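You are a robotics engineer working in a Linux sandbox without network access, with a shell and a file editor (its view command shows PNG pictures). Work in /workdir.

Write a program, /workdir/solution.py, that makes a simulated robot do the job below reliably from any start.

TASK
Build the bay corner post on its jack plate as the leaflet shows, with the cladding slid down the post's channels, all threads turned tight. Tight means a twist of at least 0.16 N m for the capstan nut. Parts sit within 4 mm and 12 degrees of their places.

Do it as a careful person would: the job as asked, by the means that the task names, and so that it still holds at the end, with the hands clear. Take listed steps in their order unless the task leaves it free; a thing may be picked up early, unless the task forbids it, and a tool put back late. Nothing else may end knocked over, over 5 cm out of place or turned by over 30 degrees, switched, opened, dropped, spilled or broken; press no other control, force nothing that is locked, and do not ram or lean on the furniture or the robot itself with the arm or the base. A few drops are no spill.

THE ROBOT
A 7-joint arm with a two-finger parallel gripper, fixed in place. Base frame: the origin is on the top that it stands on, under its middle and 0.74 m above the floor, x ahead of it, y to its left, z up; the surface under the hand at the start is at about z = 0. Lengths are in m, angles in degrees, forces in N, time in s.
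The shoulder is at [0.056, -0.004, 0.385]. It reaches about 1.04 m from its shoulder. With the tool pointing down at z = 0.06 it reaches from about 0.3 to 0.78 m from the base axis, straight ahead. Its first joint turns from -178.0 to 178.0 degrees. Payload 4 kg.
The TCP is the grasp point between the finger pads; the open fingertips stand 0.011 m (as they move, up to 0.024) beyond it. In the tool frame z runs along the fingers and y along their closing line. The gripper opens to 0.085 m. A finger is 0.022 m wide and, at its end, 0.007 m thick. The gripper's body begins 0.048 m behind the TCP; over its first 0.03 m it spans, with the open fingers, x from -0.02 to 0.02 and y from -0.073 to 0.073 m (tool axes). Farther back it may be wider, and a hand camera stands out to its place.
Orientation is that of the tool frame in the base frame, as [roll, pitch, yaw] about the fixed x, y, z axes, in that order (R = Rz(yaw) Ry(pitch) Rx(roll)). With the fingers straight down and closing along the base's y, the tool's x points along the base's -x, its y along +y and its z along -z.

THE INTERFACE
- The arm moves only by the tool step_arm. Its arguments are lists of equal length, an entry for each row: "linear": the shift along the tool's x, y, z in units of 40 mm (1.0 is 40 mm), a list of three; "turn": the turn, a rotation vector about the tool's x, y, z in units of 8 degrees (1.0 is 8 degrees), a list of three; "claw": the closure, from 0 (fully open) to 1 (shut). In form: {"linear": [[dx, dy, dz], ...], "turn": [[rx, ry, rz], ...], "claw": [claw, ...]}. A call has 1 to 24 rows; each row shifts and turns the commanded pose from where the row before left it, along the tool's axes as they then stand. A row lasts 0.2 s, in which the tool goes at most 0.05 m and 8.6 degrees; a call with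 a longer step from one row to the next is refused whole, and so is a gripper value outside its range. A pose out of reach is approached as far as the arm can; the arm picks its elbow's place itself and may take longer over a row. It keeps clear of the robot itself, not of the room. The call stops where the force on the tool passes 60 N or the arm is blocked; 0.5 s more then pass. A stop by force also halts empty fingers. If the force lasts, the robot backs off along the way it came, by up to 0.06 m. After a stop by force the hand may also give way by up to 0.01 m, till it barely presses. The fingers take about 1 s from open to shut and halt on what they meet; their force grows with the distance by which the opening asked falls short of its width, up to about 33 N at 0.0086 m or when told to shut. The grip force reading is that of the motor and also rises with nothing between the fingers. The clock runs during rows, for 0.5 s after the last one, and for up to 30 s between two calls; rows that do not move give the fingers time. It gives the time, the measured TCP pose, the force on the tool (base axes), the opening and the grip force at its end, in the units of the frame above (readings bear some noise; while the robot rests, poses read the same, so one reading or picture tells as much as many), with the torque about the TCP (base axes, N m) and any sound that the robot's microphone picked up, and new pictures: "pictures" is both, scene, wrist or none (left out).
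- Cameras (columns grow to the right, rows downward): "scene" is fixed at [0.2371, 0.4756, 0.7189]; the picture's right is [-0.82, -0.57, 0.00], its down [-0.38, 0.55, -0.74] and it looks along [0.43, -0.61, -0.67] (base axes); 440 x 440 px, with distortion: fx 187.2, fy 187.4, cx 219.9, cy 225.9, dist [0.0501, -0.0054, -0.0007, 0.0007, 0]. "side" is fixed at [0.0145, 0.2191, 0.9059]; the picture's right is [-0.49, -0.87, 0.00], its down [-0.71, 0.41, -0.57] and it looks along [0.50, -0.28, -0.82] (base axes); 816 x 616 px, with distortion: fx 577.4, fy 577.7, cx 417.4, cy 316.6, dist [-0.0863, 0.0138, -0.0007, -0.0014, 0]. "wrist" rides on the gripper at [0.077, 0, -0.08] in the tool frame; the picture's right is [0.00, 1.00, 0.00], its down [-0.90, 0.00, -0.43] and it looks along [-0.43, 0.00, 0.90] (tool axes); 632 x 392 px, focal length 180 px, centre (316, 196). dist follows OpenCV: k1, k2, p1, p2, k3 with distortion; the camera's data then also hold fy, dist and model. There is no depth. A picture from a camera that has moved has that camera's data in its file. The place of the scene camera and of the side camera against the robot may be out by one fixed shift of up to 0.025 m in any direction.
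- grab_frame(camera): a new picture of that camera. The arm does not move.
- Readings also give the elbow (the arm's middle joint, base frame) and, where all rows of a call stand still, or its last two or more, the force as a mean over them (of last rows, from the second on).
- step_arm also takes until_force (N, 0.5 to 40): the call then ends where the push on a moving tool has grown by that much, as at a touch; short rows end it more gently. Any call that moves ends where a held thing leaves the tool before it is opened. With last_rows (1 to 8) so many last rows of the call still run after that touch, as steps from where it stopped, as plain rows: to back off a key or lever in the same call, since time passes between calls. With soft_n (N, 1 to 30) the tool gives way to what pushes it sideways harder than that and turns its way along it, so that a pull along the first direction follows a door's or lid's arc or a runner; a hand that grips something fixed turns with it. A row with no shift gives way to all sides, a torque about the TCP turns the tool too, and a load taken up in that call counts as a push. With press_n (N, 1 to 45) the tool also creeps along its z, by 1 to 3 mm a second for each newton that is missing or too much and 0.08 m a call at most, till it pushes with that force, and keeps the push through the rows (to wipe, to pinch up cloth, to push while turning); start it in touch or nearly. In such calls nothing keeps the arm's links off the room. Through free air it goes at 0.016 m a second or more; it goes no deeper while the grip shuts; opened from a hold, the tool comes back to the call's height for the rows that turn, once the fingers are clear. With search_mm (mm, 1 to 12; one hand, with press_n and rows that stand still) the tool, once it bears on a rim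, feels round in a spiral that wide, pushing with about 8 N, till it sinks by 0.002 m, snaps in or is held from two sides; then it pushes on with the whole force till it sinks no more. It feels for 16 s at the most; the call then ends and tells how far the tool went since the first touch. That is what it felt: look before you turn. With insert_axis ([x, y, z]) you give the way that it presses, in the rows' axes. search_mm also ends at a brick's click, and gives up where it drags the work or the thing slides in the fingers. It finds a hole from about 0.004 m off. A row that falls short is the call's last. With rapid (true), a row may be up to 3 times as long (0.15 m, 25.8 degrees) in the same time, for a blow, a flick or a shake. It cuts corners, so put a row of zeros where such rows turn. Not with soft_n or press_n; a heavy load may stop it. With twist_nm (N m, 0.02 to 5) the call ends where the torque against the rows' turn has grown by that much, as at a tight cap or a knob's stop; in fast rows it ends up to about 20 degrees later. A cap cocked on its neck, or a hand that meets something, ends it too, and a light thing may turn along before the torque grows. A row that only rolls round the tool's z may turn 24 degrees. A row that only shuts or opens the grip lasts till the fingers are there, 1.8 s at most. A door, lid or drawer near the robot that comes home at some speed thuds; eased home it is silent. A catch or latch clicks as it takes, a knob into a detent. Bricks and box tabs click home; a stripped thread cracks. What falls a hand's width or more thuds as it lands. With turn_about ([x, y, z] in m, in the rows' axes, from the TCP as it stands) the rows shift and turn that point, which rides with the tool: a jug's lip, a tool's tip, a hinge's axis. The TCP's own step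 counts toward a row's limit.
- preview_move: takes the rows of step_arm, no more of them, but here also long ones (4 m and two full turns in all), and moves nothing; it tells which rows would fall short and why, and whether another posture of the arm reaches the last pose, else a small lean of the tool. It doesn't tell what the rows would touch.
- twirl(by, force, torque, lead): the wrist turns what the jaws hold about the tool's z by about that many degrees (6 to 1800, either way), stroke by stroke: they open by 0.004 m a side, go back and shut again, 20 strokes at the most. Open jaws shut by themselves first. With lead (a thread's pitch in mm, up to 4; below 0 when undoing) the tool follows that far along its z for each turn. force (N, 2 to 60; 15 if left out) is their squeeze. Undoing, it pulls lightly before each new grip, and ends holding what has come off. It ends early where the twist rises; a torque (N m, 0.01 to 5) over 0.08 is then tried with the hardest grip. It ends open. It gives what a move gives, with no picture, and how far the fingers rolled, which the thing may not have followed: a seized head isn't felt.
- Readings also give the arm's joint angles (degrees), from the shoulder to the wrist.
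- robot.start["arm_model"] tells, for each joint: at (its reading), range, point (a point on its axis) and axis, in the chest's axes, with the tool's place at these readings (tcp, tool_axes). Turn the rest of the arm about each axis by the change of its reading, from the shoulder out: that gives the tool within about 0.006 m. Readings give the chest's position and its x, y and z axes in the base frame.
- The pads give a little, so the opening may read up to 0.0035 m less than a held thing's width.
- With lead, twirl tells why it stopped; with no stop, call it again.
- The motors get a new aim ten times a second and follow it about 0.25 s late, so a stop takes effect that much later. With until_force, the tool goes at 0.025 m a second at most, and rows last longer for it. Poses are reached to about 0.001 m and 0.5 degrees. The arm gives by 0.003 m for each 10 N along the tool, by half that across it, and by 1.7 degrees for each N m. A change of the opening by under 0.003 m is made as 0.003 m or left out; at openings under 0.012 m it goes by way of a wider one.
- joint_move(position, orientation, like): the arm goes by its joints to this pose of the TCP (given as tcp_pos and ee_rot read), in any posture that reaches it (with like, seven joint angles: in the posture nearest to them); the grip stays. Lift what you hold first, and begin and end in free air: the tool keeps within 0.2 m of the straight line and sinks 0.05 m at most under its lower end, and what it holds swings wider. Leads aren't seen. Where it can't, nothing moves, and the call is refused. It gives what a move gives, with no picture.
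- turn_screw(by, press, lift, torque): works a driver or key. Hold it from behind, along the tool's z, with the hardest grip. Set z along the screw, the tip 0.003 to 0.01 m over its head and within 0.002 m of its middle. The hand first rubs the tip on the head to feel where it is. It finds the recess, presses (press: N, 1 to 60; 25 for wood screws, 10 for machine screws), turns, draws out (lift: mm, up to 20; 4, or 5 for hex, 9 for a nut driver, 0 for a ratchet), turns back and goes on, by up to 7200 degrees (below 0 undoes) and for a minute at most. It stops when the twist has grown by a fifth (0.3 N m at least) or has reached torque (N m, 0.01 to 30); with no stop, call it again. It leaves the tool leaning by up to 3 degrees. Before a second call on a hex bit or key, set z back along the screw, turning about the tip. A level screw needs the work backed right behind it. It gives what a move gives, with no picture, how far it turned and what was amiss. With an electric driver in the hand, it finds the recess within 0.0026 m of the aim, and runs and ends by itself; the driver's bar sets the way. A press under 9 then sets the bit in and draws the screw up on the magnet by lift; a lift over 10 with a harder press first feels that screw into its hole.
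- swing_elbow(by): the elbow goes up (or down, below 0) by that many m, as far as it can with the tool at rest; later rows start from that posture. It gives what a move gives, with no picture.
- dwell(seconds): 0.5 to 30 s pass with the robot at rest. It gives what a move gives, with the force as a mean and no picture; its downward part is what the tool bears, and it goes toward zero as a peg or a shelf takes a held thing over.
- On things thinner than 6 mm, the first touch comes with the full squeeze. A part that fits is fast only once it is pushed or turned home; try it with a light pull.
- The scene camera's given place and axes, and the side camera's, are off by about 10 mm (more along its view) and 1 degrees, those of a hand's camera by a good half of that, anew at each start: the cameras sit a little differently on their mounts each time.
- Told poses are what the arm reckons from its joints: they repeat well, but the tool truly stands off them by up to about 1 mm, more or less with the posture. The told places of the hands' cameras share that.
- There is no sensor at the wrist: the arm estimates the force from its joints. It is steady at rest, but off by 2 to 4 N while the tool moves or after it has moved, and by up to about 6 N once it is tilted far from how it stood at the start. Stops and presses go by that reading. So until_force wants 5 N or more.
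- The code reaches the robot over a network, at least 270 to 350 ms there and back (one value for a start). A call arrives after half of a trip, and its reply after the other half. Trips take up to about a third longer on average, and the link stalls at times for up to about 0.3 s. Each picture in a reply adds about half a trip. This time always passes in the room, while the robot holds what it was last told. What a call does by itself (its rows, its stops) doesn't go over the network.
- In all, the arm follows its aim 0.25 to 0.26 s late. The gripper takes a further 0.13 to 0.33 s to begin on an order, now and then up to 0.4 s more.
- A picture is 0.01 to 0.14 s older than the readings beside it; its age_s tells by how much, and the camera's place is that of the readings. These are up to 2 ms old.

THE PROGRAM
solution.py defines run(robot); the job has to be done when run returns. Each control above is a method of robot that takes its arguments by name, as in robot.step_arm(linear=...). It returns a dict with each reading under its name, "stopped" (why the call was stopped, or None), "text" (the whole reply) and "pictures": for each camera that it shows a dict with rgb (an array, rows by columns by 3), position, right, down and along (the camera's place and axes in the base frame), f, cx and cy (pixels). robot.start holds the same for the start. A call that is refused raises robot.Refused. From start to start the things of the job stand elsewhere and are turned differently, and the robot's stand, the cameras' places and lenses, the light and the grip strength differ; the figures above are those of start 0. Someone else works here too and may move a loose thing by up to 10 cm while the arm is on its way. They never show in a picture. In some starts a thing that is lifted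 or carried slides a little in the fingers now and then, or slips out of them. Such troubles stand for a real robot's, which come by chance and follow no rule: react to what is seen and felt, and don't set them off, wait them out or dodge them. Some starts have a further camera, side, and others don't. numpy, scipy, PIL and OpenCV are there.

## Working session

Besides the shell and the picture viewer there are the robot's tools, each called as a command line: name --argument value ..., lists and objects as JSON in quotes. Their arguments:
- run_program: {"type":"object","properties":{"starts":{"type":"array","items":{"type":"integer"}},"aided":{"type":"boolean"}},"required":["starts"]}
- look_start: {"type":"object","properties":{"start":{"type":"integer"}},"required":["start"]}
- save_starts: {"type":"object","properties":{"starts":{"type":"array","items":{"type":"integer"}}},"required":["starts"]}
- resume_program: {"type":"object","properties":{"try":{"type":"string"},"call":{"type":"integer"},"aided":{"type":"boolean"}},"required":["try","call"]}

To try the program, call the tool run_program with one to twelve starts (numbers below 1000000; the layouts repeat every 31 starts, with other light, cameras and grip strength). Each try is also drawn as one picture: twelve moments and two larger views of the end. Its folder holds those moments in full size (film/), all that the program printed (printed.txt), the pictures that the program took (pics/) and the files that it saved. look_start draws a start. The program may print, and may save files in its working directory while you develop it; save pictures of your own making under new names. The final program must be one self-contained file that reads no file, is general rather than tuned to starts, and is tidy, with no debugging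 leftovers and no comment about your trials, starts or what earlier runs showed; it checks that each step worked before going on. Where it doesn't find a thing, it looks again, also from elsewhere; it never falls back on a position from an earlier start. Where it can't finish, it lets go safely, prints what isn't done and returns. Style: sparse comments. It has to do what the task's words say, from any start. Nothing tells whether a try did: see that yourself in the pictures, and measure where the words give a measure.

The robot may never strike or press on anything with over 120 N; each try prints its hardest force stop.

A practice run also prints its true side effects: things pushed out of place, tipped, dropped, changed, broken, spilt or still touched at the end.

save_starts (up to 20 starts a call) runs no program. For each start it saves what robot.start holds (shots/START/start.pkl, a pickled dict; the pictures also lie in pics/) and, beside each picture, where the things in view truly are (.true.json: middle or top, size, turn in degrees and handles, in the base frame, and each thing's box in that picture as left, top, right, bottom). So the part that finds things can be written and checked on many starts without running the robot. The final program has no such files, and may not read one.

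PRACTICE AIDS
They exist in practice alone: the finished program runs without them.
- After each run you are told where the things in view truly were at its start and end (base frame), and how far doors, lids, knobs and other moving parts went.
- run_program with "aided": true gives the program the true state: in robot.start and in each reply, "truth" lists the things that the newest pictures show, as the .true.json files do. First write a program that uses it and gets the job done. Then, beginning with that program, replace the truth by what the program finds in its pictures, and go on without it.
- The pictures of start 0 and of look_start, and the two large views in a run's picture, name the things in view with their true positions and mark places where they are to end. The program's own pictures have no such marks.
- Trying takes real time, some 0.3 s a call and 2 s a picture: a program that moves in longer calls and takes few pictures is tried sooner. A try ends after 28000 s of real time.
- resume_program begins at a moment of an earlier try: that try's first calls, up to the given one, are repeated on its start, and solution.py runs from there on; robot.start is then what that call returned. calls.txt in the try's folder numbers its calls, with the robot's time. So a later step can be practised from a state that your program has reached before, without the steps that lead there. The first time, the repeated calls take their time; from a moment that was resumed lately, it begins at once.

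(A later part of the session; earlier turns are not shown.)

```bash
cd /workdir; cat src/d_eye.py src/e_finder.py
```

```text
# ---------------------------------------------------------------- camera

NOMINAL_MOUNT = frame([0.0768, 0.0, -0.0805], rot([0, -25.49, 0]) @ rot_z(90))


def sample(image, uv, how=cv2.INTER_LINEAR):
    uv = uv.astype(np.float32)
    return cv2.remap(image, uv[..., 0], uv[..., 1], how)


def gradients(image):
    return [cv2.Scharr(image, -1, dx, 1 - dx, scale=1 / 32) for dx in (1, 0)]


def edge_field(gx, gy, grain):
    """Cosine and sine of twice the gradient's direction, fading where it is weak."""
    xx, yy, xy = (np.einsum("ijk,ijk->ij", a, b) for a, b in ((gx, gx), (gy, gy), (gx, gy)))
    return np.dstack([xx - yy, 2 * xy]) / (xx + yy + (3 * grain + 1.5) ** 2)[..., None]


class View:
    """A wrist picture with the tool's pose and what the hand hides in it."""

    def __init__(self, picture, gap):
        self.rgb = cv2.GaussianBlur(picture["rgb"].astype(np.float32), (0, 0), 0.6)
        self.f, self.centre = picture["f"], np.array([picture["cx"], picture["cy"]]) - 0.5
        self.size = np.array(self.rgb.shape[1::-1])
        axes = np.array([picture[k] for k in ("right", "down", "along")]).T
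        self.tool = frame(picture["position"], rot(rotvec(axes))) @ inv(NOMINAL_MOUNT)
        self.hand = hand_shape(round(gap / MM), False)
        self.gx, self.gy = gradients(self.rgb)
        self.grain = max(0.5, float(np.median(norm(self.gx[:len(self.gx) // 2]))))
        self.field = edge_field(self.gx, self.gy, self.grain)
        self.mask = None, None

    def clear(self, mount):
        """1 where the picture shows the room, 0 on the hand and at the border."""
        if self.mask[0] is not mount:
            uv = np.dstack(np.meshgrid(*(np.arange(3.5, n, 8) for n in self.size)))
            rays = np.dstack([(uv - self.centre) / self.f, np.ones(uv.shape[:2])]).reshape(-1, 3)
            hand = self.hand.hides(apply(mount, rays * 0.3), mount[:3, 3], 0.004).reshape(uv.shape[:2])
            clear = cv2.resize(np.float32(~hand), tuple(self.size.tolist()))
            self.mask = mount, np.pad(clear[3:-3, 3:-3], 3)
        return self.mask[1]

    def pixels(self, points):
        return self.centre + self.f * points[..., :2] / np.maximum(points[..., 2:], 1e-3)

    def edges(self, uv, normal, reach):
        """Along each normal: the offset of the likeliest edge, its weight and its signed contrast."""
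        offsets = np.arange(-reach - 0.5, reach + 0.51, 0.25)
        at = uv[:, None] + normal[:, None] * offsets[:, None]
        slope = (sample(self.gx, at, cv2.INTER_CUBIC) * normal[:, None, :1]
                 + sample(self.gy, at, cv2.INTER_CUBIC) * normal[:, None, 1:])
        g = norm(slope)
        inner = g[:, 2:-2]
        peaks = (inner >= g[:, 1:-3]) & (inner > g[:, 3:-1])
        merit = peaks * np.sqrt(inner) * np.exp(-0.7 * (offsets[2:-2] / reach) ** 2)
        rows, k = np.arange(len(uv)), merit.argmax(1) + 2
        low, top, high = g[rows, k - 2], g[rows, k], g[rows, k + 2]
        offset = offsets[k] + np.clip(0.25 * (high - low) / np.maximum(2 * top - low - high, 1e-6), -0.25, 0.25)
        weight = (merit.max(1) > 0) * top**2 / (top**2 + (4 * self.grain + 2) ** 2)
        contrast = slope[rows, k].sum(1) / (sample(self.rgb, at[rows, k][:, None])[:, 0].sum(1) + 10)
        return offset, weight, np.clip(3 * contrast, -1, 1)


class Sight:
    """The edge points of a shape that one view can see."""

    def __init__(self, view, camera, shape, pose, others=()):
        self.view, self.shape = view, shape
        T = inv(camera) @ pose
        uv = view.pixels(apply(T, shape.points))
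        along = view.pixels(apply(T, shape.points + shape.tangents * MM)) - uv
        keep = np.nonzero(np.all((uv > 4) & (uv < view.size - 5), axis=1) & (apply(T, shape.points)[:, 2] > 0.02)
                          & (norm(along) > 0.2 * view.f * MM / norm(apply(T, shape.middle))))[0]
        blockers = [(shape, pose, -0.0001), (view.hand, view.tool, 0.0015)]
        for blocker, where, grow in blockers + [(t.shape, t.pose, -0.0001) for t in others]:
            if len(keep):
                local = inv(where)
                keep = keep[~blocker.hides(apply(local @ pose, shape.points[keep]), apply(local, camera[:3, 3]), grow)]
        self.points, self.tangents = shape.points[keep], shape.tangents[keep]

    def __len__(self):
        return len(self.points)

    def project(self, T):
        uv = self.view.pixels(apply(T, self.points))
        along = self.view.pixels(apply(T, self.points + self.tangents * MM)) - uv
        return uv, along[:, ::-1] * [-1, 1] / (norm(along)[:, None] + 1e-9)

    def match(self, T, reach):
        uv, self.normal = self.project(T)
        offset, self.weight, self.contrast = self.view.edges(uv, self.normal, reach)
        self.found = uv + self.normal * offset[:, None]

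    def misses(self, T, bleed):
        """Pixels from the found edges; bright faces bleed a little over their outline."""
        return ((self.view.pixels(apply(T, self.points)) - self.found) * self.normal).sum(1) - bleed * self.contrast


def adjust(sights, place, sigma, reaches):
    """Robust least squares on edges. place(x) gives the shape's pose in each camera; x has the prior 0 +- sigma."""
    sigma = np.r_[sigma, 0.2]
    x = np.zeros(len(sigma))

    def misses(x):
        return np.concatenate([s.misses(T, x[-1] - 0.1) for s, T in zip(sights, place(x))])

    for reach in reaches:
        for s, T in zip(sights, place(x)):
            s.match(T, reach)
        weight = np.concatenate([s.weight for s in sights])
        r = misses(x)
        J = np.array([(misses(x + 0.01 * e) - r) / 0.01 for e in np.eye(len(x))]).T
        dx = np.zeros(len(x))
        for _ in range(5):
            w = weight / (1 + ((r + J @ dx) / (0.3 * reach)) ** 2) ** 2 / 0.5**2
            H = J.T @ (J * w[:, None]) + np.diag(sigma**-2.0)
            dx = -np.linalg.solve(H, J.T @ (w * r) + x / sigma**2)
        x = x + dx
    return x, np.mean(weight * np.exp(-(misses(x) / 0.6) ** 2))


class Eye:
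    def __init__(self):
        self.mount = NOMINAL_MOUNT

    def camera(self, view):
        return view.tool @ self.mount

    def sights(self, shape, pose, views, others):
        sights = [Sight(v, self.camera(v), shape, pose, others) for v in views]
        return [s for s in sights if len(s) >= 12]

    def fit(self, shape, pose, views, sigma, others=(), reaches=(3, 2, 1.5, 1.2, 1.2), pivot=None):
        """The pose that suits the views best, and the share of its edges that were found. sigma is in base axes."""
        sights = self.sights(shape, pose, views, others)
        if not sights:
            return pose, 0.0
        pivot = frame(apply(pose, shape.middle) if pivot is None else pivot)
        cameras = [inv(self.camera(s.view)) for s in sights]

        def moved(x):
            return pivot @ nudge(x) @ inv(pivot) @ pose

        x, quality = adjust(sights, lambda x: [c @ moved(x) for c in cameras], sigma, reaches)
        return moved(x), quality

    def search(self, shape, poses, views, span, step, others=(), axes=((1, 0, 0), (0, 1, 0))):
        """Tries each pose on a grid of shifts; gives the best placing and its score."""
        ticks = np.arange(-round(span / step), round(span / step) + 1) * step
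        shifts = np.array(list(itertools.product(ticks, ticks))) @ np.array(axes, float)
        best = (poses[0], -1.0)
        for pose in poses:
            total, count = np.zeros(len(shifts)), 0
            for s in self.sights(shape, pose, views, others):
                T = inv(self.camera(s.view))
                every = slice(None, None, 1 + len(s) // 160)
                normal = s.project(T @ pose)[1][every]
                points = apply(T @ pose, s.points[every]).astype(np.float32)
                field = sample(s.view.field, s.view.pixels(points + (shifts @ T[:3, :3].T).astype(np.float32)[:, None]))
                total += field[..., 0] @ (normal[:, 0] ** 2 - normal[:, 1] ** 2) + field[..., 1] @ (2 * normal.prod(1))
                count += len(normal)
            if count and total.max() / (count + 20) > best[1]:
                best = (shifted(pose, shifts[total.argmax()]), total.max() / (count + 20))
        return best

    def calibrate(self, plate, views, span):
        """Finds how the camera sits on the hand, from views of the plate at several headings; False if it can't."""
        heights = np.linspace(-0.5, 0.5, 9) * span
        fits, guesses = [], [raised(spun(plate.pose, turn), height) for turn in (-3, 0, 3) for height in heights]
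        for view in views:
            pose, _ = self.search(plate.shape, guesses, [view], span, 0.002)
            fits.append(self.fit(plate.shape, pose, [view], [5, 5, 8, 1, 1, 3], reaches=(4, 3, 2, 1.5, 1.2)))
        least = max([0.3] + [0.65 * quality for _, quality in fits])
        seen = [(v, inv(self.camera(v)) @ pose) for v, (pose, quality) in zip(views, fits) if quality > least]
        if len(seen) < 5:
            return False

        # The unknowns: the mount (6), the plate's place and turn (3), and the arm's own error in each view (6).
        def place(x):
            pose, mount = plate.pose @ nudge([x[6], x[7], 0, 0, 0, x[8]]), self.mount @ nudge(x)
            return [inv(v.tool @ nudge(x[9 + 6 * i:]) @ mount) @ pose for i, (v, _) in enumerate(seen)]

        def corners(poses):
            return np.ravel([v.pixels(apply(T, plate.shape.corners[:8])) for (v, _), T in zip(seen, poses)])

        sigma = np.r_[8, 8, 12, 1, 1, 1, 20, 20, 5, np.tile([0.2, 0.2, 0.3, 0.03, 0.03, 0.03], len(seen))]
        x = np.zeros(len(sigma))
        for _ in range(3):
            r = corners(place(x)) - corners([T for _, T in seen])
            J = np.array([(corners(place(x + 0.01 * e)) - corners(place(x))) / 0.01 for e in np.eye(len(x))]).T
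            x -= np.linalg.solve(J.T @ J / 0.3**2 + np.diag(sigma**-2.0), J.T @ r / 0.3**2 + x / sigma**2)
        mount = self.mount @ nudge(x)
        sights = [Sight(v, v.tool @ mount, plate.shape, v.tool @ mount @ T) for v, T in seen]
        x[9:] = 0
        dx, quality = adjust(sights, lambda d: place(x + d[:-1]), sigma, (2, 1.5, 1.2, 1.2))
        x += dx[:-1]
        if quality > 0.45:
            self.mount = self.mount @ nudge(x)
            plate.pose = plate.pose @ nudge([x[6], x[7], 0, 0, 0, x[8]])
        return quality > 0.45


# ---------------------------------------------------------------- finding things

PROFILES = ("post", "cover", "adaptor")
# How far a part tips when it falls over, and towards which headings in its own frame.
FALLS = {"post": (90, (0, 45)), "adaptor": (90, (0, 90, 180)), "cover": (90, (0, 225)), "head": (37.5, (0,))}
# Logarithms of red over green, blue over green and brightness, against the bench's: lowest and highest.
COLOURS = {"foot": ((0.4, 3), (-1, 1), (-3, 3)), "head": ((-1, 0), (0.12, 2), (-3, 3)),
           "nut": ((0.1, 1), (-3, -0.1), (-3, 3)), "washer": ((-0.05, 0.2), (-0.03, 0.2), (-3, 0)),
           "cover": ((-0.05, 0.2), (-0.05, 0.2), (-3, -0.1)), "post": ((0.04, 0.25), (-0.1, 0.15), (-0.7, 3)),
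           "adaptor": ((0.05, 0.25), (-0.1, 0.15), (-0.3, 3))}
# Heights of what a fallen part may have landed on: the bench or the plate, and other parts.
LOW, HIGH = (0, 0.008), (0.018, 0.03, 0.045)
FLAT, ASKEW = [3, 3, 0.3, 0.05, 0.05, 4], [4, 4, 4, 5, 5, 5]


def rests(kind, lifts=()):
    """How a part stands, its middle over the origin; with lifts, also how it lies, on supports of these heights."""
    shape, (tip, headings) = SHAPES[kind], FALLS.get(kind, (0, ()))
    turns = [np.eye(3)] + [rot([0, tip, 0]) @ rot_z(-heading) for heading in headings if lifts]
    return [frame([*-(R @ shape.middle)[:2], lift - (shape.corners @ R[2]).min()], R)
            for lift in lifts or (0,) for R in turns]


class Chart:
    """Edge directions on level planes over a patch of the bench, pooled over several views."""

    def __init__(self, eye, views, origin, half_x, half_y, cell=0.002):
        self.eye, self.views, self.origin, self.cell = eye, views, origin, cell
        xs, ys = (np.arange(-half, half, cell) for half in (half_x, half_y))
        self.cells = np.dstack([*np.meshgrid(xs, ys), np.zeros((len(ys), len(xs)))]).astype(np.float32)
        self.layers = {}

    def layer(self, z):
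        if z not in self.layers:
            total, weights = 0, 0.3
            for view in self.views:
                T = (inv(self.eye.camera(view)) @ raised(self.origin, z)).astype(np.float32)
                points = apply(T, self.cells)
                uv = view.pixels(points)
                weight = sample(view.clear(self.eye.mount), uv) * np.minimum(1.5, 0.16 / (points**2).sum(2))
                total = total + edge_field(*gradients(sample(view.rgb, uv)), view.grain) * weight[..., None]
                weights = weights + weight[..., None]
            self.layers[z] = cv2.GaussianBlur((total / weights).astype(np.float32), (0, 0), 0.6)
        return self.layers[z]

    def score(self, shape, pose, top):
        points, tangents = apply(pose, shape.points[top]), shape.tangents[top] @ pose[:3, :3].T
        double = -(tangents[:, 0] + 1j * tangents[:, 1]) ** 2
        reach = int(shape.radius / self.cell) + 2
        column, row = (np.round(points[:, :2] / self.cell).astype(int) + reach).T
        levels = np.round(points[:, 2] / 0.004)
        score = 0
        for level in np.unique(levels):
            kernel, here = np.zeros((2 * reach + 1,) * 2, complex), levels == level
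            np.add.at(kernel, (row[here], column[here]), double[here])
            for channel, part in zip(cv2.split(self.layer(level * 0.004)), (kernel.real, kernel.imag)):
                score = score + cv2.filter2D(channel, -1, part, borderType=cv2.BORDER_CONSTANT)
        return score / len(points)

    def propose(self, kind, rest, count, taken=(), yaws=None):
        """The likeliest places for a part that rests in this way, away from the things in taken."""
        shape = SHAPES[kind]
        up = rest[2, :3]
        top = (np.abs(shape.tangents @ up) < 0.65) & ~shape.hides(shape.points + up * 0.0025, up * 9, 0.0005)
        period = PERIOD[kind] if tilt(rest) < 1 else 360
        poses = [frame(R=rot_z(yaw)) @ rest for yaw in yaws or range(0, max(period, 1), 5)]
        best, which = np.full(self.cells.shape[:2], -1.0), np.zeros(self.cells.shape[:2], int)
        for i, pose in enumerate(poses):
            score = self.score(shape, pose, top)
            which[score > best] = i
            best = np.maximum(best, score)
        for thing in taken:
            middles = apply(inv(thing.pose) @ self.origin, self.cells + UP * apply(rest, shape.middle)[2])
            best[thing.shape.distance(middles.reshape(-1, 3)).reshape(best.shape) < 0.003] = -1
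        for _ in range(count):
            peak = np.unravel_index(best.argmax(), best.shape)
            yield best[peak], self.origin @ shifted(poses[which[peak]], self.cells[peak])
            best[norm(self.cells - self.cells[peak]) < 7 * self.cell] = -1


def tint(eye, thing, views, others):
    """A thing's colour against the bench's, as in COLOURS."""
    basis = np.array([[1, -1, 0], [0, -1, 1], [1 / 3] * 3]).T
    ring = np.array([polar(r, a) for r in (0.07, 0.1, 0.13) for a in range(0, 360, 15)]) + thing.middle * [1, 1, 0]

    def colours(view, points, blockers):
        camera = eye.camera(view)
        uv = view.pixels(apply(inv(camera), points))[None]
        keep = sample(view.clear(eye.mount), uv)[0] > 0.9
        for blocker in blockers:
            keep &= ~blocker.hides(points, camera[:3, 3])
        return np.log(sample(view.rgb, uv)[0][keep] + 8) @ basis

    core = apply(thing.pose, thing.shape.core)
    pairs = [(colours(v, core, others), colours(v, ring, others + [thing])) for v in views]
    tints = [np.median(own, 0) - np.median(bench, 0) for own, bench in pairs if min(len(own), len(bench)) >= 5]
    return np.median(tints, axis=0) if tints else np.zeros(3)


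def best_views(eye, thing, views, others, count=4):
    """The views that show the thing largest and most completely."""
    def distance(view):
        return norm(eye.camera(view)[:3, 3] - thing.middle)

    def worth(view):
        return len(Sight(view, eye.camera(view), thing.shape, thing.pose, others)) / distance(view)

    return sorted(sorted(views, key=distance)[:2 * count], key=worth)[-count:]


def judge(eye, part, pose, views, others, sigma=FLAT, reaches=(2.5, 2, 1.5, 1.2, 1.2)):
    """Fits a part to the views. Gives how well its edges and its colour agree, up to 1, and the pose."""
    thing = Thing(part.kind, pose)
    views = best_views(eye, thing, views, others)
    thing.pose, quality = eye.fit(thing.shape, pose, views, sigma, others, reaches)
    score = eye.search(thing.shape, [thing.pose], views, 0, 1, others)[1]
    colour, (low, high) = tint(eye, thing, views, others), np.transpose(COLOURS[part.kind])
    if tilt(pose) > 60:
        low[2] = max(low[2], part.dimmest_lying)
    off = np.maximum(0, np.maximum(low - colour, colour - high)) / [0.08, 0.08, 0.3]
    return (quality + score) / 2 * np.exp(-off @ off), thing.pose


def leanings(eye, shape, guess, views, others):
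    """The likeliest poses near a guess, for a part that may lean on something."""
    def best(poses, count):
        heights = [(P, lift - apply(P, shape.corners)[:, 2].min()) for P in poses for lift in (0, 0.006, 0.012)]
        found = ranked(eye.search(shape, [raised(P, h)], views, 0.016, 0.002, others)[::-1] for P, h in heights)
        return [pose for _, pose in found[:count]]

    def tipped(pose, axis, angles):
        return [swung(pose, apply(pose, shape.middle), axis * angle) for angle in angles]

    lying, slopes = tilt(guess) > 60, (0, -4, 4, -8, 8, -13, 13, -18, 18, -24, 24)
    axis = guess[:3, 2 if lying else 1]
    rolled = best(tipped(guess, axis, range(0, 360, 6) if lying else slopes), 3)
    return best([P for pose in rolled for P in tipped(pose, np.cross(UP, axis), slopes)], 3)


def ranked(pairs):
    return sorted(pairs, key=lambda pair: -pair[0])
```

```bash
cd /workdir; cat src/f_mover.py src/g_survey.py src/h_planner.py
```

```text
# ---------------------------------------------------------------- moving among things

class Mover:
    OVERHEAD = 0.14

    def __init__(self, robot):
        self.robot, self.arm, self.eye = robot, Arm(robot), Eye()
        self.kin = self.arm.kin
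        self.fixed, self.loose, self.built = [Thing("stand", frame())], [], []
        self.bench, self.overhead = None, 0.34
        self.held, self.grip, self.width, self.came_from = None, None, 0.0, None

    def others(self, *skip):
        return [t for t in self.fixed + self.loose + self.built if t is not self.held and t not in skip]

    def bodies(self, T, gap=None):
        hand = hand_shape(round((self.arm.gap if gap is None else gap) / MM))
        return [(hand, T)] + ([(self.held.shape, T @ self.grip)] if self.held else [])

    def lowest(self, T):
        return min(apply(pose, shape.corners)[:, 2].min() for shape, pose in self.bodies(T))

    def room(self, T, gap=None, skip=(), q=None):
        """How far the hand, its load and the forearm stay from everything else."""
        things, bodies = self.others(*skip), self.bodies(T, gap)
        room = min(t.distance(*body) for t in things for body in bodies)
        if q is not None:
            elbow, wrist = self.kin.forward(q)[1][[3, 5]]
            limb = np.r_[np.linspace(elbow, wrist, 8), np.linspace(wrist, apply(T, [0, 0, -0.22]), 3)]
            room = min([room, limb[:, 2].min() - 0.075, self.from_walls(limb) - 0.075]
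                       + [t.shape.distance(apply(inv(t.pose), limb)).min() - 0.075 for t in things[1:]])
        return min(room, self.from_walls(apply(T, bodies[0][0].corners)))

    def from_walls(self, points):
        if self.bench is None:
            return np.inf
        x, y, _ = apply(inv(self.bench), points).T
        return min(x.min() + 0.63, 0.44 - y.max())

    def ladder(self, T, height):
        """Poses from T upwards till the lowest point has this height, or as far as the arm reaches by drawing in."""
        rise = max(0.0, height - self.lowest(T))
        out = T[:3, 3] - self.kin.HAND * T[:3, 2] - self.kin.shoulder
        inward = polar(0.01 if norm(out) < 0.45 else -0.01, bearing(out))
        poses, steps = [T], 0
        for h in np.linspace(0, rise, 1 + int(np.ceil(rise / 0.02 - 0.05)))[1:]:
            while self.kin.solve(shifted(T, UP * h + inward * steps)) is None:
                steps += 1
                if steps > 150 * h:
                    return poses
            poses.append(shifted(T, UP * h + inward * steps))
        return poses

    def sweep(self, q0, q1):
        return np.linspace(q0, q1, 2 + int(np.max(np.abs(q1 - q0) * [3, 3, 2, 3, 1, 1.5, 0.6]) / 12))

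    def lead_out(self, T, height, aside):
        """The ladder from T, and in a tight spot also a level step into the open."""
        def room(P):
            q = self.kin.solve(P)
            return -1.0 if q is None else self.room(P, q=q)

        poses = self.ladder(T, height)
        if aside and room(poses[-1]) < 0.03:
            poses.append(max([poses[-1]] + [shifted(poses[-1], polar(aside, a)) for a in range(0, 360, 30)], key=room))
        return poses

    def route(self, T):
        """The way up, the joint angles to swing to, and the way down to T."""
        arm, heights = self.arm, self.overhead + np.arange(0.005, 0.3, 0.03)
        for height, aside in [(h, 0) for h in heights] + [(h, 0.05) for h in heights[2:]]:
            up, down = self.lead_out(arm.aim, height, aside), self.lead_out(T, height, aside)
            start = arm.joints if apart(up[0], up[-1])[0] < 0.03 else self.kin.solve(up[-1])
            end = self.kin.solve(down[-1])
            if end is None:
                break
            path = ((self.kin.forward(q)[0], q) for q in self.sweep(start, end)[1:])
            if all(self.lowest(P) > self.overhead - 0.01 and self.room(P, q=q) > 0.015 for P, q in path):
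                return up, end, down[::-1]
        raise Trouble("there is no free way for the arm")

    def travel(self, T):
        """Goes to T over everything that stands on the bench."""
        arm = self.arm
        up, end, down = self.route(T)
        self.go(*up[1:])
        hops = np.linspace(arm.joints, end, 2 + int(np.max(np.abs(end - arm.joints)[:4]) / 65))
        for before, q in zip(hops, hops[1:]):
            P = down[0] if np.allclose(q, end) else self.kin.forward(q)[0]
            try:
                arm.swing(P, q)
            except self.robot.Refused:
                self.go(*[self.kin.forward(k)[0] for k in self.sweep(before, q)[1:-1]], P)
            self.check_move()
        if apart(arm.pose, down[0])[0] > 0.01:
            raise Trouble("the arm did not get there")
        self.go(*down[1:])

    def go(self, *poses, step=0.03):
        if poses:
            self.arm.follow([P for A, B in zip((self.arm.aim,) + poses, poses) for P in between(A, B, step)])
            self.check_move()

    def check_move(self, touch=False):
        arm, part = self.arm, self.held
        if part:
            part.pose = arm.pose @ self.grip
            if "left the tool" in (arm.stopped or "") or arm.gap < self.width - 0.006:
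                self.held = None
                raise Lost(part, "slipped out of the fingers")
        if arm.stopped and not touch:
            raise Trouble("the arm was stopped: " + arm.stopped)

    def lower(self, T, force, step=0.006):
        """Goes straight to T unless it touches something on the way; False if it did."""
        self.arm.line(T, step, until_force=force)
        self.check_move(touch=True)
        return not self.arm.stopped

    def rise(self):
        self.go(*self.ladder(self.arm.aim, self.overhead + 0.005)[1:])

    def picture(self):
        return View(self.robot.grab_frame(camera="wrist")["pictures"]["wrist"], self.arm.gap)

    def look_at(self, point, heading, distance, aside=0.0, leans=(12, 0, 24, -12, 36, -24, 48, -36, 60)):
        """A list with one view of the point, clear of the fingers; empty if the arm can't get one."""
        ray = rot([0, aside, 0]) @ [0, -0.2, 1]
        for lean, turn in itertools.product(leans, (0, 20, -20)):
            T = hand_pose([0, 0, 0], heading + turn, lean)
            T = shifted(T, point - apply(T @ NOMINAL_MOUNT, ray / norm(ray) * distance))
            T = raised(T, max(0.0, self.overhead + 0.005 - self.lowest(T)))
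            q = self.kin.solve(T)
            if q is not None and abs(q[2]) < 15 and self.room(T, q=q) > 0.04:
                try:
                    self.route(T)
                except Trouble:
                    continue
                self.travel(T)
                return [self.picture()]
        return []


# ---------------------------------------------------------------- surveying the bench

class Surveyor(Mover):
    SURE, LIKELY, FAINT = 0.5, 0.38, 0.22
    # Until the camera is calibrated, things may seem this much higher or lower than they are.
    DEPTHS = (-0.024, -0.012, 0, 0.012, 0.024)

    def survey(self, parts):
        self.arm.open_to(0.085)
        self.rise()
        views = self.find_plate()
        self.find_leaflet(views)
        self.overhead = self.OVERHEAD
        views += self.calibrate()
        self.find_leaflet(views)
        self.seek_all(sorted(parts, key=lambda p: list(COLOURS).index(p.kind)), views)
        # Lying rib up, an adaptor has the edges of one leg of the cover; only its lighter colour tells them apart.
        cover = next(part for part in parts if part.kind == "cover")
        others = self.others(cover)
        shade = tint(self.eye, cover, best_views(self.eye, cover, views, others), others)[2]
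        for part in parts:
            if part.kind == "adaptor":
                part.dimmest_lying = shade + 0.55

    def find_plate(self):
        for azimuth in (15, -35, 60, -80):
            centre = polar(0.44, azimuth)
            views = (self.look_at(centre, azimuth - 90, 0.52) + self.look_at(centre, azimuth, 0.52)
                     + self.look_at(polar(0.74, azimuth), azimuth, 0.58, leans=(40, 50)))
            charts = (Chart(self.eye, [v], frame(centre + UP * h), 0.42, 0.46) for v in views for h in self.DEPTHS[::2])
            found = ranked(next(chart.propose("plate", *rests("plate"), 1)) for chart in charts)
            if found and found[0][0] > 0.35:
                self.plate = Thing("plate", raised(found[0][1], -found[0][1][2, 3]))
                self.fixed.append(self.plate)
                return views
        raise Trouble("the jack plate was not found")

    def find_leaflet(self, views):
        """The leaflet stands behind the plate, and so tells which way round the post is built."""
        shape, centre = SHAPES["leaflet"], self.plate.pose[:3, 3]
        for turn in (90, -90, 180, None):
            found = []
            for side in range(0, 360, 90):
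                bench = spun(self.plate.pose, side)
                chart = Chart(self.eye, views, bench @ frame([0, 0.33, 0]), 0.42, 0.2, 0.005)
                pose = next(chart.propose("leaflet", *rests("leaflet"), 1, yaws=range(-20, 21, 2)))[1]
                poses = [raised(pose, h) for h in self.DEPTHS]
                fits = ranked(self.eye.search(shape, poses, [view], 0.048, 0.004)[::-1] for view in views)
                found.append((np.mean([score for score, _ in fits[:(len(fits) + 1) // 2]]), bench, fits[0][1]))
            best, second = ranked(found)[:2]
            if best[0] > max(0.55, second[0] + 0.1):
                self.bench = self.plate.pose = best[1]
                pose = raised(best[2], -best[2][2, 3])
                pose = self.eye.fit(shape, pose, views, [8, 8, 0.5, 0.1, 0.1, 2], reaches=(5, 3, 2, 1.5))[0]
                self.fixed[2:] = [Thing("leaflet", pose)]
                return
            if turn is not None:
                views += self.look_at(centre, bearing(centre) + turn, 0.55)
        raise Trouble("the leaflet was not found")

    def calibrate(self):
        centre, views = self.plate.pose[:3, 3], []
        for shift in (0, 30, -30):
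            for turn, aside in ((-140, 25), (-70, -25), (0, 0), (70, 25), (140, -25)):
                views += self.look_at(centre, bearing(centre) + turn + shift, 0.26, aside)
            if self.eye.calibrate(self.plate, views, 0.06) and self.eye.calibrate(self.plate, views, 0.006):
                return views
        raise Trouble("the camera could not be calibrated")

    def scan(self, y, across=0):
        views = []
        for x in np.linspace(-0.38, 0.38, 5):
            point = apply(self.bench, [x, y, 0])
            heading = bearing(self.bench[:3, 0]) + across
            views += self.look_at(point, bearing(point) + wrap(heading - bearing(point), 180), 0.42)
        return views

    def look_round(self, point, distance):
        point = point * [1, 1, 0] + UP * 0.03
        return [view for turn, aside in ((-60, 20), (0, 0), (60, -20), (120, 20))
                for view in self.look_at(point, bearing(point) + turn, distance, aside)]

    def plausible(self, part, found):
        """Of these finds, best first, those that do not reach into the walls or anything else."""
        return ranked((merit, pose) for merit, pose in found if self.from_walls(apply(pose, part.shape.corners)) > 0
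                      and all(t.distance(part.shape, pose) > -0.004 for t in self.others()))

    def candidates(self, part, chart, lifts, count):
        others = self.others()
        return ranked(judge(self.eye, part, pose, chart.views, others) for rest in rests(part.kind, lifts)
                      for _, pose in chart.propose(part.kind, rest, count, others))

    def inspect(self, part, guess):
        """The best match for a part near this guess, however it lies, from close views."""
        point = apply(guess, part.shape.middle)
        views, others, found = self.look_round(point, 0.24), self.others(), []
        if views:
            chart = Chart(self.eye, views, frame(point * [1, 1, 0]), 0.11, 0.11)
            found = self.candidates(part, chart, LOW, 2)
            if found[0][0] < 0.7 or not self.plausible(part, found[:1]):
                guesses = [P for _, pose in found[:3] for P in leanings(self.eye, part.shape, pose, views, others)]
                guesses += [pose for _, pose in found[:3] + self.candidates(part, chart, HIGH, 1)[:3]]
                found += [judge(self.eye, part, P, views, others, ASKEW, (5, 3, 2, 1.5, 1.2, 1.2)) for P in guesses]
        merit, pose = (self.plausible(part, found) + [(0.0, guess)])[0]
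        return merit * (1 if len(views) > 1 else 0.75), pose

    def seek(self, part, chart, lifts):
        """Looks for a part on the chart, and makes sure of doubtful finds from close by."""
        best, tried = (self.LIKELY, None), []
        for merit, pose in self.candidates(part, chart, lifts, 2 if lifts else 6):
            point = apply(pose, part.shape.middle)
            if merit < self.FAINT or len(tried) == 2 or best[0] > self.SURE + 0.1 * bool(lifts):
                break
            if all(norm(point - p) > 0.05 for p in tried):
                tried.append(point)
                best = ranked([best, self.inspect(part, pose) if lifts or merit < self.SURE else (merit, pose)])[0]
        if best[1] is not None:
            part.pose = best[1]
            self.loose.append(part)
        return best[1] is not None

    def seek_all(self, parts, views, lifts=()):
        for y, across, lifts in ((0.02, 0, lifts), (0.14, 90, lifts), (-0.2, 0, LOW), (0.05, 90, HIGH)):
            views += self.scan(y, across)
            chart = Chart(self.eye, views, self.bench @ frame([0, -0.02, 0]), 0.64, 0.42)
            parts = [part for part in parts if not self.seek(part, chart, lifts)]
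            if not parts:
                return
        raise Trouble("not found: " + ", ".join(part.kind for part in parts))

    def confirm(self, part, views, span=0.006):
        """Updates a part's place from the views; False if they show that it isn't there."""
        others, turns = self.others(part), (0, -4, 4) if PERIOD[part.kind] else (0,)
        views = best_views(self.eye, part, views, others)
        if sum(map(len, self.eye.sights(part.shape, part.pose, views, others))) < 30:
            return True
        poses = [swung(part.pose, part.middle, UP * turn) for turn in turns]
        pose = self.eye.search(part.shape, poses, views, span, 0.001, others)[0]
        merit, pose = judge(self.eye, part, pose, views, others)
        if merit > 0.3:
            part.pose = pose
        return merit > 0.3

    def in_plain_sight(self, part, view):
        camera = self.eye.camera(view)
        points = apply(part.pose, part.shape.core)
        clear = sample(view.clear(self.eye.mount), view.pixels(apply(inv(camera), points))[None])[0] > 0.9
        for other in self.others(part) + [self.held] * bool(self.held):
            clear &= ~other.hides(points, camera[:3, 3])
        return clear.mean() > 0.95 and norm(camera[:3, 3] - part.middle) < 0.36

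    def strays(self, views, *skip):
        """The loose parts that these views should show, but don't."""
        seen = [(p, [v for v in views if self.in_plain_sight(p, v)]) for p in self.loose if p not in (self.held, *skip)]
        return [part for part, showing in seen if showing and not self.confirm(part, showing)]

    def refind(self, part, views):
        """Finds a part that was moved or has fallen, and any others that went with it."""
        self.loose.remove(part)
        strays, missing = self.strays(views), []
        self.loose = [p for p in self.loose if p not in strays]
        for lost in sorted([part] + strays, key=lambda p: p.kind != "adaptor"):
            near = views if lost is part else self.look_round(lost.middle, 0.33)
            chart = Chart(self.eye, near, frame(lost.middle * [1, 1, 0]), 0.27, 0.27)
            if not (near and (self.seek(lost, chart, LOW) or self.seek(lost, chart, HIGH))):
                missing.append(lost)
        if missing:
            self.seek_all(missing, views, LOW)


# ---------------------------------------------------------------- choosing grasps

# The pose is the tool's in the part's frame; the last stretch of the way in, slide, runs along the fingers.
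Grasp = namedtuple("Grasp", "pose width lean seats slide", defaults=(0, False, 0.0))

# In mm: the height of the grasp, how far up the pads it lies, and the lowest place for the fingertips.
GRIP_HEIGHTS = {"nut": (9, 6, 3), "washer": (4.5, 3, 1.5), "foot": (15, 8, 7), "head": (32, 7, 25),
                "post": (95, 16, 0), "cover": (97, 14, 0), "adaptor": (97, 14, 0)}
# x, y, heading, width, and how far the pads may reach past (x, y) along the heading.
PINCHES = {"nut": [(0, 0, h, 44, 99) for h in range(0, 180, 15)],
           "washer": [(0, 0, h, 36, 99) for h in range(0, 180, 15)],
           "head": [(0, 0, h, 33.6, 99) for h in range(0, 180, 15)],
           "foot": [(0, 0, 0, 33, 99), (0, 0, 90, 33, 99)],
           "post": [(0, 0, 0, 54, 99), (0, 0, 90, 54, 99), (0, 0, 45, 56.5, 99), (0, 0, 135, 56.5, 99)],
           "cover": [(27.5, 5.25, 180, 64.5, 13.5), (5.25, 27.5, 270, 64.5, 13.5),
                     (32.5, -20, 90, 10, 9.5), (-20, 32.5, 0, 10, 9.5)],
           "adaptor": [(37, 0, 180, 54, 8), (35.25, 20, 270, 15.5, 9.5), (35.25, -20, 90, 15.5, 9.5)]}
# In mm: the height at which a part meets what it goes onto, and that at which it comes to rest.
SEAT_HEIGHTS = {"nut": (59, 26), "washer": (59, 32), "foot": (59, 40), "post": (70, 45), "cover": (155, 45),
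                "adaptor": (155, 45), "head": (155, 137)}


def pad_outline(width):
    reach = finger_reach(width)
    return np.array([[x, 0, reach - d] for d in np.arange(0, 0.04, 0.002) for x in (-0.011, 0.011)])


def pinch_pose(kind, pinch, lean, deeper):
    """The tool's pose in a part's frame."""
    x, y, heading, width, bound = pinch
    height, depth, floor = GRIP_HEIGHTS[kind]
    spot, outline = np.array([x, y, height - deeper]) * MM, pad_outline(width * MM)
    corner = -0.009 * np.clip(lean / 45, -1, 1) if floor else 0
    T = hand_pose([0, 0, 0], heading, lean)
    T = shifted(T, spot - apply(T, [corner, 0, outline[0, 2] - depth * MM]))
    T = raised(T, max(0, floor * MM - apply(T, outline)[:, 2].min()))
    pad = apply(T, outline)
    past = (pad[pad[:, 2] < 0.112] - spot) @ polar(1, heading)
    return T if lean < -30 else shifted(T, -polar(max(0, past.max() - bound * MM), heading))


@lru_cache(None)
def grasps(kind):
    """All grasps of a part; those marked with seats will also do for putting it in place."""
    part, tall, found = Thing(kind, frame()), kind in PROFILES, []
    leans = range(-70, 71, 10) if tall else range(-50, 51, 10)
    for pinch, lean, deeper, turn in itertools.product(PINCHES[kind], leans, (0, 22), (0, 180)):
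        T, width = spun(pinch_pose(kind, pinch, lean, deeper), turn), pinch[3]
        if deeper and not (tall and abs(lean) >= 30):
            continue
        if min(part.distance(hand_shape(round(width) + gap), T) for gap in (3, 16)) > 0.0005:
            seats = (abs(lean) <= (0 if kind == "nut" else 30) and not deeper and width > 20
                     and not (turn and PERIOD[kind] == 360) and not (kind == "post" and pinch[2] % 90))
            found.append(Grasp(T, width * MM, abs(lean) - deeper / 2, seats))
    return found + (end_grasps() if kind == "cover" else [])


def end_grasps():
    """For the cover with its ridge up: the pads' corners take a leg's wall at the open end."""
    found = []
    for (spot, heading), lean, turn in itertools.product((([32.5, 18, 102.5], 270), ([18, 32.5, 102.5], 180)),
                                                         (45, 52), (0, 180)):
        T = hand_pose([0, 0, 0], heading, lean)
        T = shifted(T, np.multiply(spot, MM) - apply(T, [-0.011, 0, finger_reach(0.01)]))
        found.append(Grasp(spun(T, turn), 0.01, 120, False, 0.03))
    return found


def bite(shape, grasp):
    """The area in square mm over which the worse of the two pads bears on a part."""
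    x, d = np.mgrid[-10:11:2, 1:38:2].reshape(2, -1) * MM
    pads = [np.c_[x, np.full_like(x, side * (grasp.width / 2 - MM)), finger_reach(grasp.width) - d] for side in (1, -1)]
    return 4 * min(np.sum(shape.distance(apply(grasp.pose, pad)) < 0.0005) for pad in pads)


def either_end(part):
    """A profile's pose, and for one that lies also the same with its ends exchanged."""
    if tilt(part.pose) < 45 or part.kind not in PROFILES:
        return [part.pose]
    return [part.pose, part.pose @ swung(frame(), [0, 0, 0.055], polar(180, 45 if part.kind == "cover" else 0))]


class Planner(Surveyor):
    def __init__(self, robot):
        super().__init__(robot)
        self.missed = []

    def base(self, part):
        kind = {"nut": "plate", "washer": "plate", "foot": "plate", "post": "foot"}.get(part.kind, "post")
        return next(t for t in self.fixed + self.built if t.kind == kind)

    def seat(self, part, turn):
        """Where a part comes to rest, at this turn against the bench."""
        base, yaw = self.base(part).pose, bearing(self.bench[:3, 0])
        yaw += wrap(bearing(base[:3, 0]) - yaw, 90) + turn
        return frame([*base[:2, 3], SEAT_HEIGHTS[part.kind][1] * MM], rot_z(yaw))

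    def turns(self, part):
        if part.kind == "adaptor":
            taken = [bearing((inv(self.bench) @ t.pose)[:3, 0]) for t in self.built if t.kind == "adaptor"]
            return [turn for turn in (0, 90) if all(abs(turn - other) > 45 for other in taken)]
        return [180] if part.kind == "cover" else range(0, 360, PERIOD[part.kind] or 30)

    def strain(self, T):
        """How awkward a pose is for the arm; infinite out of reach."""
        q = self.kin.solve(T)
        return np.inf if q is None else abs(q[6]) / 180 + abs(q[2]) / 20 + max(0, 35 - q[3]) / 10

    def way_in(self, T, gap, close, skip=(), slide=0.0):
        """The least room on the way down to T; negative if the hand would brush one of the close things."""
        poses = [T] * bool(slide) + self.ladder(backed(T, slide), self.overhead + 0.005)
        hand = hand_shape(round(gap / MM))
        if self.lowest(poses[-1]) < self.overhead or any(t.distance(hand, P) < 0 for t in close for P in poses):
            return -1.0
        return min(self.room(raised(P, 0.003), gap, [*close, *skip], None if i else self.kin.solve(P))
                   for i, P in enumerate(poses))

    def reaches(self, part, seating):
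        """The grasps that the arm can reach, easiest first: cost, the part's pose and the grasp."""
        found = []
        for pose, grasp in itertools.product(either_end(part), grasps(part.kind)):
            T = pose @ grasp.pose
            if T[2, 2] > -0.3 or abs(T[2, 1]) > (0.8 if grasp.slide else 0.45) or (seating and not grasp.seats):
                continue
            hands = [hand_shape(round(grasp.width / MM) + play) for play in (0, 16)]
            lack = max(0, 0.0015 - min(apply(T, hand.corners)[:, 2].min() for hand in hands))
            upward = UP - T[2, 1] * T[:3, 1]
            T = shifted(T, upward / upward[2] * lack)
            grasp = grasp._replace(pose=inv(pose) @ T)
            misses = sum(np.all(np.less(apart(T, before), (0.02, 25))) for before in self.missed)
            cost = (grasp.lean + 180 - tilt(T)) / 16 + self.strain(T) + 3 * misses
            if np.isfinite(cost) and bite(part.shape, grasp) > (150 if lack > 0.003 else 30):
                found.append((cost, pose, grasp))
        return sorted(found, key=lambda option: option[0])

    def best_pick(self, part, seating, play, onward):
        """The cheapest free grasp for which onward(grasp) gives a cost and a goal."""
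        on_stack = norm((part.pose - self.plate.pose)[:2, 3]) < 0.01 and tilt(part.pose) < 20
        best, close = (np.inf, None), [part] + self.built * bool(on_stack)
        for cost, pose, grasp in self.reaches(part, seating):
            if cost > best[0]:
                break
            room = self.way_in(pose @ grasp.pose, grasp.width + play, close, slide=grasp.slide)
            if room > play / 4:
                extra, goal = onward(grasp)
                cost += extra + max(0, 0.015 - room) * 200
                if cost < best[0]:
                    best = (cost, (pose, grasp, play, goal))
        return best[1]

    def best_seat(self, part, grasp):
        gap, stroke = grasp.width + 0.01, np.subtract(*SEAT_HEIGHTS[part.kind]) * MM + 0.03
        seats = {turn: self.seat(part, turn) @ grasp.pose for turn in self.turns(part)}
        for cost, turn in sorted((max(self.strain(T), self.strain(raised(T, stroke))), t) for t, T in seats.items()):
            if np.isfinite(cost) and self.way_in(seats[turn], gap, self.built, [part, self.plate]) > 0.005:
                return cost, turn
        return np.inf, None

    def free_spots(self, part):
        """Places on the bench within easy reach and with room around them, best first."""
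        spots = np.array([polar(r, a, 0.003) for r in (0.38, 0.45, 0.52, 0.59) for a in range(-70, 71, 7)])
        x, y, _ = apply(inv(self.bench), spots).T
        room = np.min([t.shape.distance(apply(inv(t.pose), spots)) for t in self.others(part)], axis=0)
        worth = np.minimum(room, 0.12) - 0.03 * norm(spots - part.middle) - 0.1 * np.abs(norm(spots) - 0.48)
        good = (room > 0.06) & (np.abs(x) < 0.5) & (y > -0.26) & (y < 0.12) & (np.hypot(x, y) > 0.17)
        return [spots[i] * [1, 1, 0] for i in np.argsort(-worth) if good[i]][:4]

    def best_stand(self, part, grasp):
        """Where to stand a part so that it can be taken again for seating."""
        again = [g for g in grasps(part.kind) if g.seats and g.lean == 0][:4]
        for spot in self.free_spots(part):
            poses = [frame(spot, rot_z(yaw)) @ frame(-part.shape.middle * [1, 1, 0]) for yaw in range(0, 360, 20)]
            costs = [self.strain(P @ grasp.pose) + min(self.strain(P @ g.pose) for g in again) for P in poses]
            for i in np.argsort(costs)[:6]:
                T, stood = poses[i] @ grasp.pose, Thing(part.kind, poses[i])
                if (np.isfinite(costs[i]) and self.way_in(T, grasp.width + 0.008, [stood], [part]) > 0.016
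                        and apply(T, hand_shape(round(grasp.width / MM) + 16).corners)[:, 2].min() > 0.0005):
                    return costs[i], poses[i]
        return np.inf, None

    def plan_seating(self, part):
        return self.best_pick(part, True, 0.016, lambda grasp: self.best_seat(part, grasp))

    def plan_shifting(self, part):
        return (self.best_pick(part, False, 0.016, lambda grasp: self.best_stand(part, grasp))
                or self.best_pick(part, False, 0.008, lambda grasp: self.best_stand(part, grasp)))

    def in_the_way(self, part):
        """Loose parts on the plate, or where the hand sweeps as it turns the nut."""
        seat, hand = self.seat(part, 0), hand_shape(70)
        sweep = [(part.shape, seat)]
        if part.kind == "nut":
            sweep += [(hand, raised(spun(seat, a), -0.012) @ pinch_pose("nut", PINCHES["nut"][0], 0, 0))
                      for a in range(0, 360, 15)]
        return [t for t in self.loose if t is not part and min(t.distance(*body) for body in sweep) < 0.005]
```

```bash
cd /workdir; cat src/i_job.py
```

```text
# ---------------------------------------------------------------- the job

ORDER = ("nut", "washer", "foot", "post", "cover", "adaptor", "adaptor", "head")
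TIGHT_NUT = 0.014


class Job(Planner):
    def pick(self, part, pose, grasp, play):
        arm, part.pose = self.arm, pose
        self.missed.append(pose @ grasp.pose)
        arm.open_to(grasp.width + play)
        entry = backed(grasp.pose, grasp.slide)
        self.travel(self.ladder(part.pose @ entry, self.overhead + 0.005)[-1])
        for height in (part.corners[:, 2].max() + 0.012, 0):
            view = self.picture()
            if not self.confirm(part, [view], 0.012):
                raise Lost(part, "has moved")
            for stray in self.strays([view], part):
                if norm(stray.middle - part.middle) < 0.25:
                    raise Lost(stray, "has moved")
            way = [P for P in self.ladder(part.pose @ entry, self.lowest(arm.aim)) if self.lowest(P) > height]
            self.go(*way[::-1] if height else ())
        for stop in [entry] * bool(grasp.slide) + [grasp.pose]:
            if not self.lower(part.pose @ stop, 10, 0.01):
                raise Lost(part, "is not free to be gripped")
            if not self.confirm(part, [self.picture()]):
                raise Lost(part, "has moved")
            arm.settle(part.pose @ stop)
        arm.open_to(0)
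        if abs(arm.gap + 0.001 - grasp.width) > 0.004:
            raise Lost(part, "is not between the fingers")
        self.held, self.grip, self.width = part, inv(arm.pose) @ part.pose, grasp.width
        self.came_from = part.pose
        self.missed.pop()

    def check_grip(self, view):
        """Measures how the held part sits in the fingers, where it may have slid down or swung."""
        part, tool, others = self.held, view.tool, self.others()
        pads, pose, across = apply(tool, [0, 0, 0.008]), tool @ self.grip, np.cross(UP, tool[:3, 1])

        def fit(guess):
            found, quality = self.eye.fit(part.shape, guess, [view], [2, 2, 1.5, 1.5, 1.5, 1.5], others, pivot=pads)
            slide = apply(found @ inv(pose), pads) - pads
            unlikely = np.clip(40 * (norm(slide * [1, 1, slide[2] > 0]) - 0.002), 0, 0.2)
            return quality - unlikely - 4 * norm(slide) - 0.004 * apart(found, pose)[1], found

        guesses, slid = [pose], [raised(swung(pose, pads, tool[:3, 1] * a), -0.008) for a in range(-24, 25, 2)]
        for width in (0.25, 1.2):
            found = [self.eye.search(part.shape, [P], [view], 0.013, 0.001, others, (UP, across * width)) for P in slid]
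            guesses += [guess for _, guess in ranked(pair[::-1] for pair in found)[:2]]
        merit, pose = ranked(map(fit, guesses))[0]
        if merit > 0.3:
            part.pose, self.grip = pose, inv(tool) @ pose

    def release(self, play):
        self.arm.open_to(self.width + play)
        self.held = None

    def stand(self, part, pose):
        """Stands the held part on the bench."""
        self.travel(self.ladder(pose @ inv(self.grip), self.overhead + 0.005)[-1])
        self.check_grip(self.picture())
        self.go(*self.ladder(raised(pose, 0.02) @ inv(self.grip), self.lowest(self.arm.aim))[::-1])
        self.check_grip(self.picture())
        self.go(raised(pose, 0.008) @ inv(self.grip))
        self.lower(raised(pose, -0.002) @ inv(self.grip), 6, 0.002)
        part.pose = pose
        self.release(0.016)
        self.rise()

    def track(self, base, views, others):
        """Updates the place of what a part goes onto. The stack turns freely on the stud."""
        for turns, least in (((0,), 0.42), (range(-40, 41, 2), 0.58)):
            poses = [spun(base.pose, turn) for turn in turns]
            guess, score = self.eye.search(base.shape, poses, views, 0.002, 0.0005, others)
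            pose, quality = self.eye.fit(base.shape, guess, views, [1.5, 1.5, 0.3, 0.05, 0.05, 1.5], others)
            if min(score, quality) > least:
                self.turn_stack(wrap(bearing(pose[:3, 0]) - bearing(base.pose[:3, 0])))
                base.pose = pose
                return

    def turn_stack(self, degrees):
        for thing in self.built:
            thing.pose = spun(thing.pose, degrees)

    def align(self, part, turn, offset):
        """Brings the held part just over its seat, judging both from the same pictures."""
        base, (mouth, rest) = self.base(part), np.array(SEAT_HEIGHTS[part.kind]) * MM
        for height in (0.012, 0.004):
            view = self.picture()
            self.check_grip(view)
            self.track(base, [view], self.others(base) + [part])
            aim = raised(self.seat(part, turn) @ frame(offset), mouth + height - rest) @ inv(self.grip)
            self.go(aim)
            self.arm.settle(aim, self.grip[:3, 3])

    def insert(self, part, turn):
        """Lowers the held part onto its seat; False if it won't go."""
        arm = self.arm
        mouth, rest = np.array(SEAT_HEIGHTS[part.kind]) * MM
        outward = np.array({"cover": [1, 1, 0], "adaptor": [1, 0, 0]}.get(part.kind, [0, 0, 0]))
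        self.travel(raised(self.seat(part, turn), mouth + 0.025 - rest) @ inv(self.grip))
        for x, y in ((0, 0), (0, 0), (0.8, 0), (-0.8, 0), (0, 1), (0, -1)):
            self.align(part, turn, (0.6 * outward + [x, y, 0]) * MM)
            for force in (8, 12, 16, 20):
                self.lower(raised(arm.aim, rest - 0.003 - (arm.aim @ self.grip)[2, 3]), force, 0.005)
                if part.pose[2, 3] < rest + 0.004:
                    return True
                if force > 8 and part.pose[2, 3] > mouth - 0.008:
                    break
            self.go(raised(arm.aim, mouth + 0.025 - part.pose[2, 3]), step=0.015)
        return False

    def skew(self, part):
        return wrap(bearing((inv(self.bench) @ part.pose)[:3, 0]), 90) if PERIOD[part.kind] else 0.0

    def square_up(self, part):
        """Turns the stack, by the part just set on it, back into line with the plate."""
        skew = self.skew(part)
        if abs(skew) > 4:
            turns = np.linspace(0, skew, 2 + int(abs(skew) / 2))[1:]
            self.go(*[swung(self.arm.aim, part.pose[:3, 3], -UP * turn) for turn in turns])
            self.turn_stack(-skew)

    def screw(self, nut):
        """Runs the nut down the stud till it is tight."""
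        arm, top = self.arm, self.arm.pose[2, 3]
        for _ in range(10):
            arm.read(self.robot.twirl(by=720, force=20, torque=0.3, lead=2.0))
            if "torque asked for" in (arm.stopped or ""):
                nut.pose = raised(nut.pose, arm.pose[2, 3] - top)
                return
        raise Trouble("the nut does not come tight")

    def nearest_seat(self, part):
        seat = min((self.seat(part, turn) for turn in self.turns(part)), key=lambda T: apart(T, part.pose)[1])
        if part.kind == "nut":
            seat[2, 3] = np.clip(part.pose[2, 3], TIGHT_NUT, seat[2, 3])
        return seat

    def sits(self, part):
        """Whether a part is on its seat, though the stack may be turned and the nut loose."""
        seat = self.nearest_seat(part)
        off = (part.pose - seat)[:3, 3]
        return norm(off[:2]) < 0.003 and abs(off[2]) < 0.0035 and tilt(part.pose) < 8 and apart(part.pose, seat)[1] < 45

    def look_back(self, part):
        """Draws back from the part that was just let go, and makes sure that it is on its seat."""
        others = self.others(part)
        self.go(raised(self.arm.aim, 0.04))
        views = [self.picture()]
        self.rise()
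        for heading in (90, -90, None):
            poses = [part.pose, self.nearest_seat(part)]
            guess, score = self.eye.search(part.shape, poses, views, 0.003, 0.001, others)
            pose, quality = self.eye.fit(part.shape, guess, views, [2, 2, 2, 0.5, 0.5, 2], others)
            if (score + quality) / 2 > 0.45:
                part.pose = pose
                if self.sits(part):
                    return
            if heading is not None:
                views += self.look_at(part.middle, bearing(part.middle) + heading, 0.2, 20)
        raise Lost(part, "is not on its seat")

    def shift(self, parts):
        """Stands the first of these parts that can be moved in a better place."""
        for part in parts:
            plan = self.plan_shifting(part)
            if plan:
                self.pick(part, *plan[:3])
                return self.stand(part, plan[3])
        raise Trouble(f"the {parts[0].kind} cannot be gripped")

    def put_back(self):
        part = self.held
        pose = self.best_stand(part, Grasp(inv(self.grip), self.width))[1]
        self.stand(part, self.came_from if pose is None else pose)

    def attempt(self, part):
        """Seats the part, or else does what makes that possible. True once it is seated."""
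        if part.kind != "nut" and self.sits(part) and abs(self.skew(part)) < 7:
            return True
        blockers = self.in_the_way(part)
        plan = None if blockers else self.plan_seating(part)
        if not plan:
            near = sorted((t for t in self.loose if norm(t.middle - part.middle) < 0.16),
                          key=lambda t: norm(t.middle - part.middle))
            self.shift(blockers or near)
            return False
        self.pick(part, *plan[:3])
        if not (self.sits(part) or self.insert(part, plan[3])):
            self.put_back()
            return False
        self.square_up(part)
        self.release(0.01)
        if part.kind == "nut":
            self.screw(part)
        self.look_back(part)
        return part.pose[2, 3] < TIGHT_NUT + 0.004 if part.kind == "nut" else abs(self.skew(part)) < 7

    def find_on_stack(self, part, views):
        """Looks for a part on its way into its seat; False if it isn't there."""
        base, others = self.base(part), self.others(part)
        self.track(base, views, self.others(base, part))
        mouth, rest = np.array(SEAT_HEIGHTS[part.kind]) * MM
        heights = np.arange(TIGHT_NUT if part.kind == "nut" else rest, mouth + 0.002, 0.002) - rest
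        turns = self.turns(part) if PERIOD[part.kind] == 360 else (0,)
        spins = range(-45, 45, 5) if part.kind == "foot" else (0,)
        poses = [raised(self.seat(part, turn + spin), h) for turn in turns for spin in spins for h in heights]
        guess = self.eye.search(part.shape, poses, views, 0.002, 0.001, others)[0]
        merit, pose = judge(self.eye, part, guess, views, others, [2, 2, 2, 2, 2, 2])
        if merit > self.SURE:
            part.pose = pose
        return merit > self.SURE

    def recover(self, lost, part):
        """Draws back and finds the lost thing again, which may be the part at hand or another."""
        arm = self.arm
        arm.open_to(arm.gap + 0.012)
        self.rise()
        arm.open_to(0.085)
        by_stack = lost is part and norm((lost.middle - self.plate.middle)[:2]) < 0.12
        views = self.look_round(lost.middle, 0.28 if by_stack else 0.33)
        if not (by_stack and views and self.find_on_stack(part, views)):
            self.refind(lost, views)

    def install(self, part):
        for _ in range(20):
            try:
                if self.attempt(part):
                    self.loose.remove(part)
                    self.built.append(part)
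                    return
            except Lost as lost:
                print(f"{lost}; looking for it")
                self.recover(lost.part, part)
        raise Trouble(f"the {part.kind} would not go into place")

    def withdraw(self):
        if self.held:
            self.put_back()
        self.arm.open_to(self.arm.gap + 0.01)
        self.go(*self.ladder(self.arm.aim, 0.24)[1:])


def run(robot):
    job, parts = Job(robot), [Thing(kind) for kind in ORDER]
    try:
        job.survey(parts)
        for part in parts:
            job.install(part)
        print("The post is built.")
    except (Trouble, robot.Refused) as trouble:
        print(f"Stopped: {trouble}. Not fitted:", ", ".join(p.kind for p in parts if p not in job.built))
    try:
        job.withdraw()
    except (Trouble, robot.Refused) as trouble:
        print(f"Could not withdraw: {trouble}")
```

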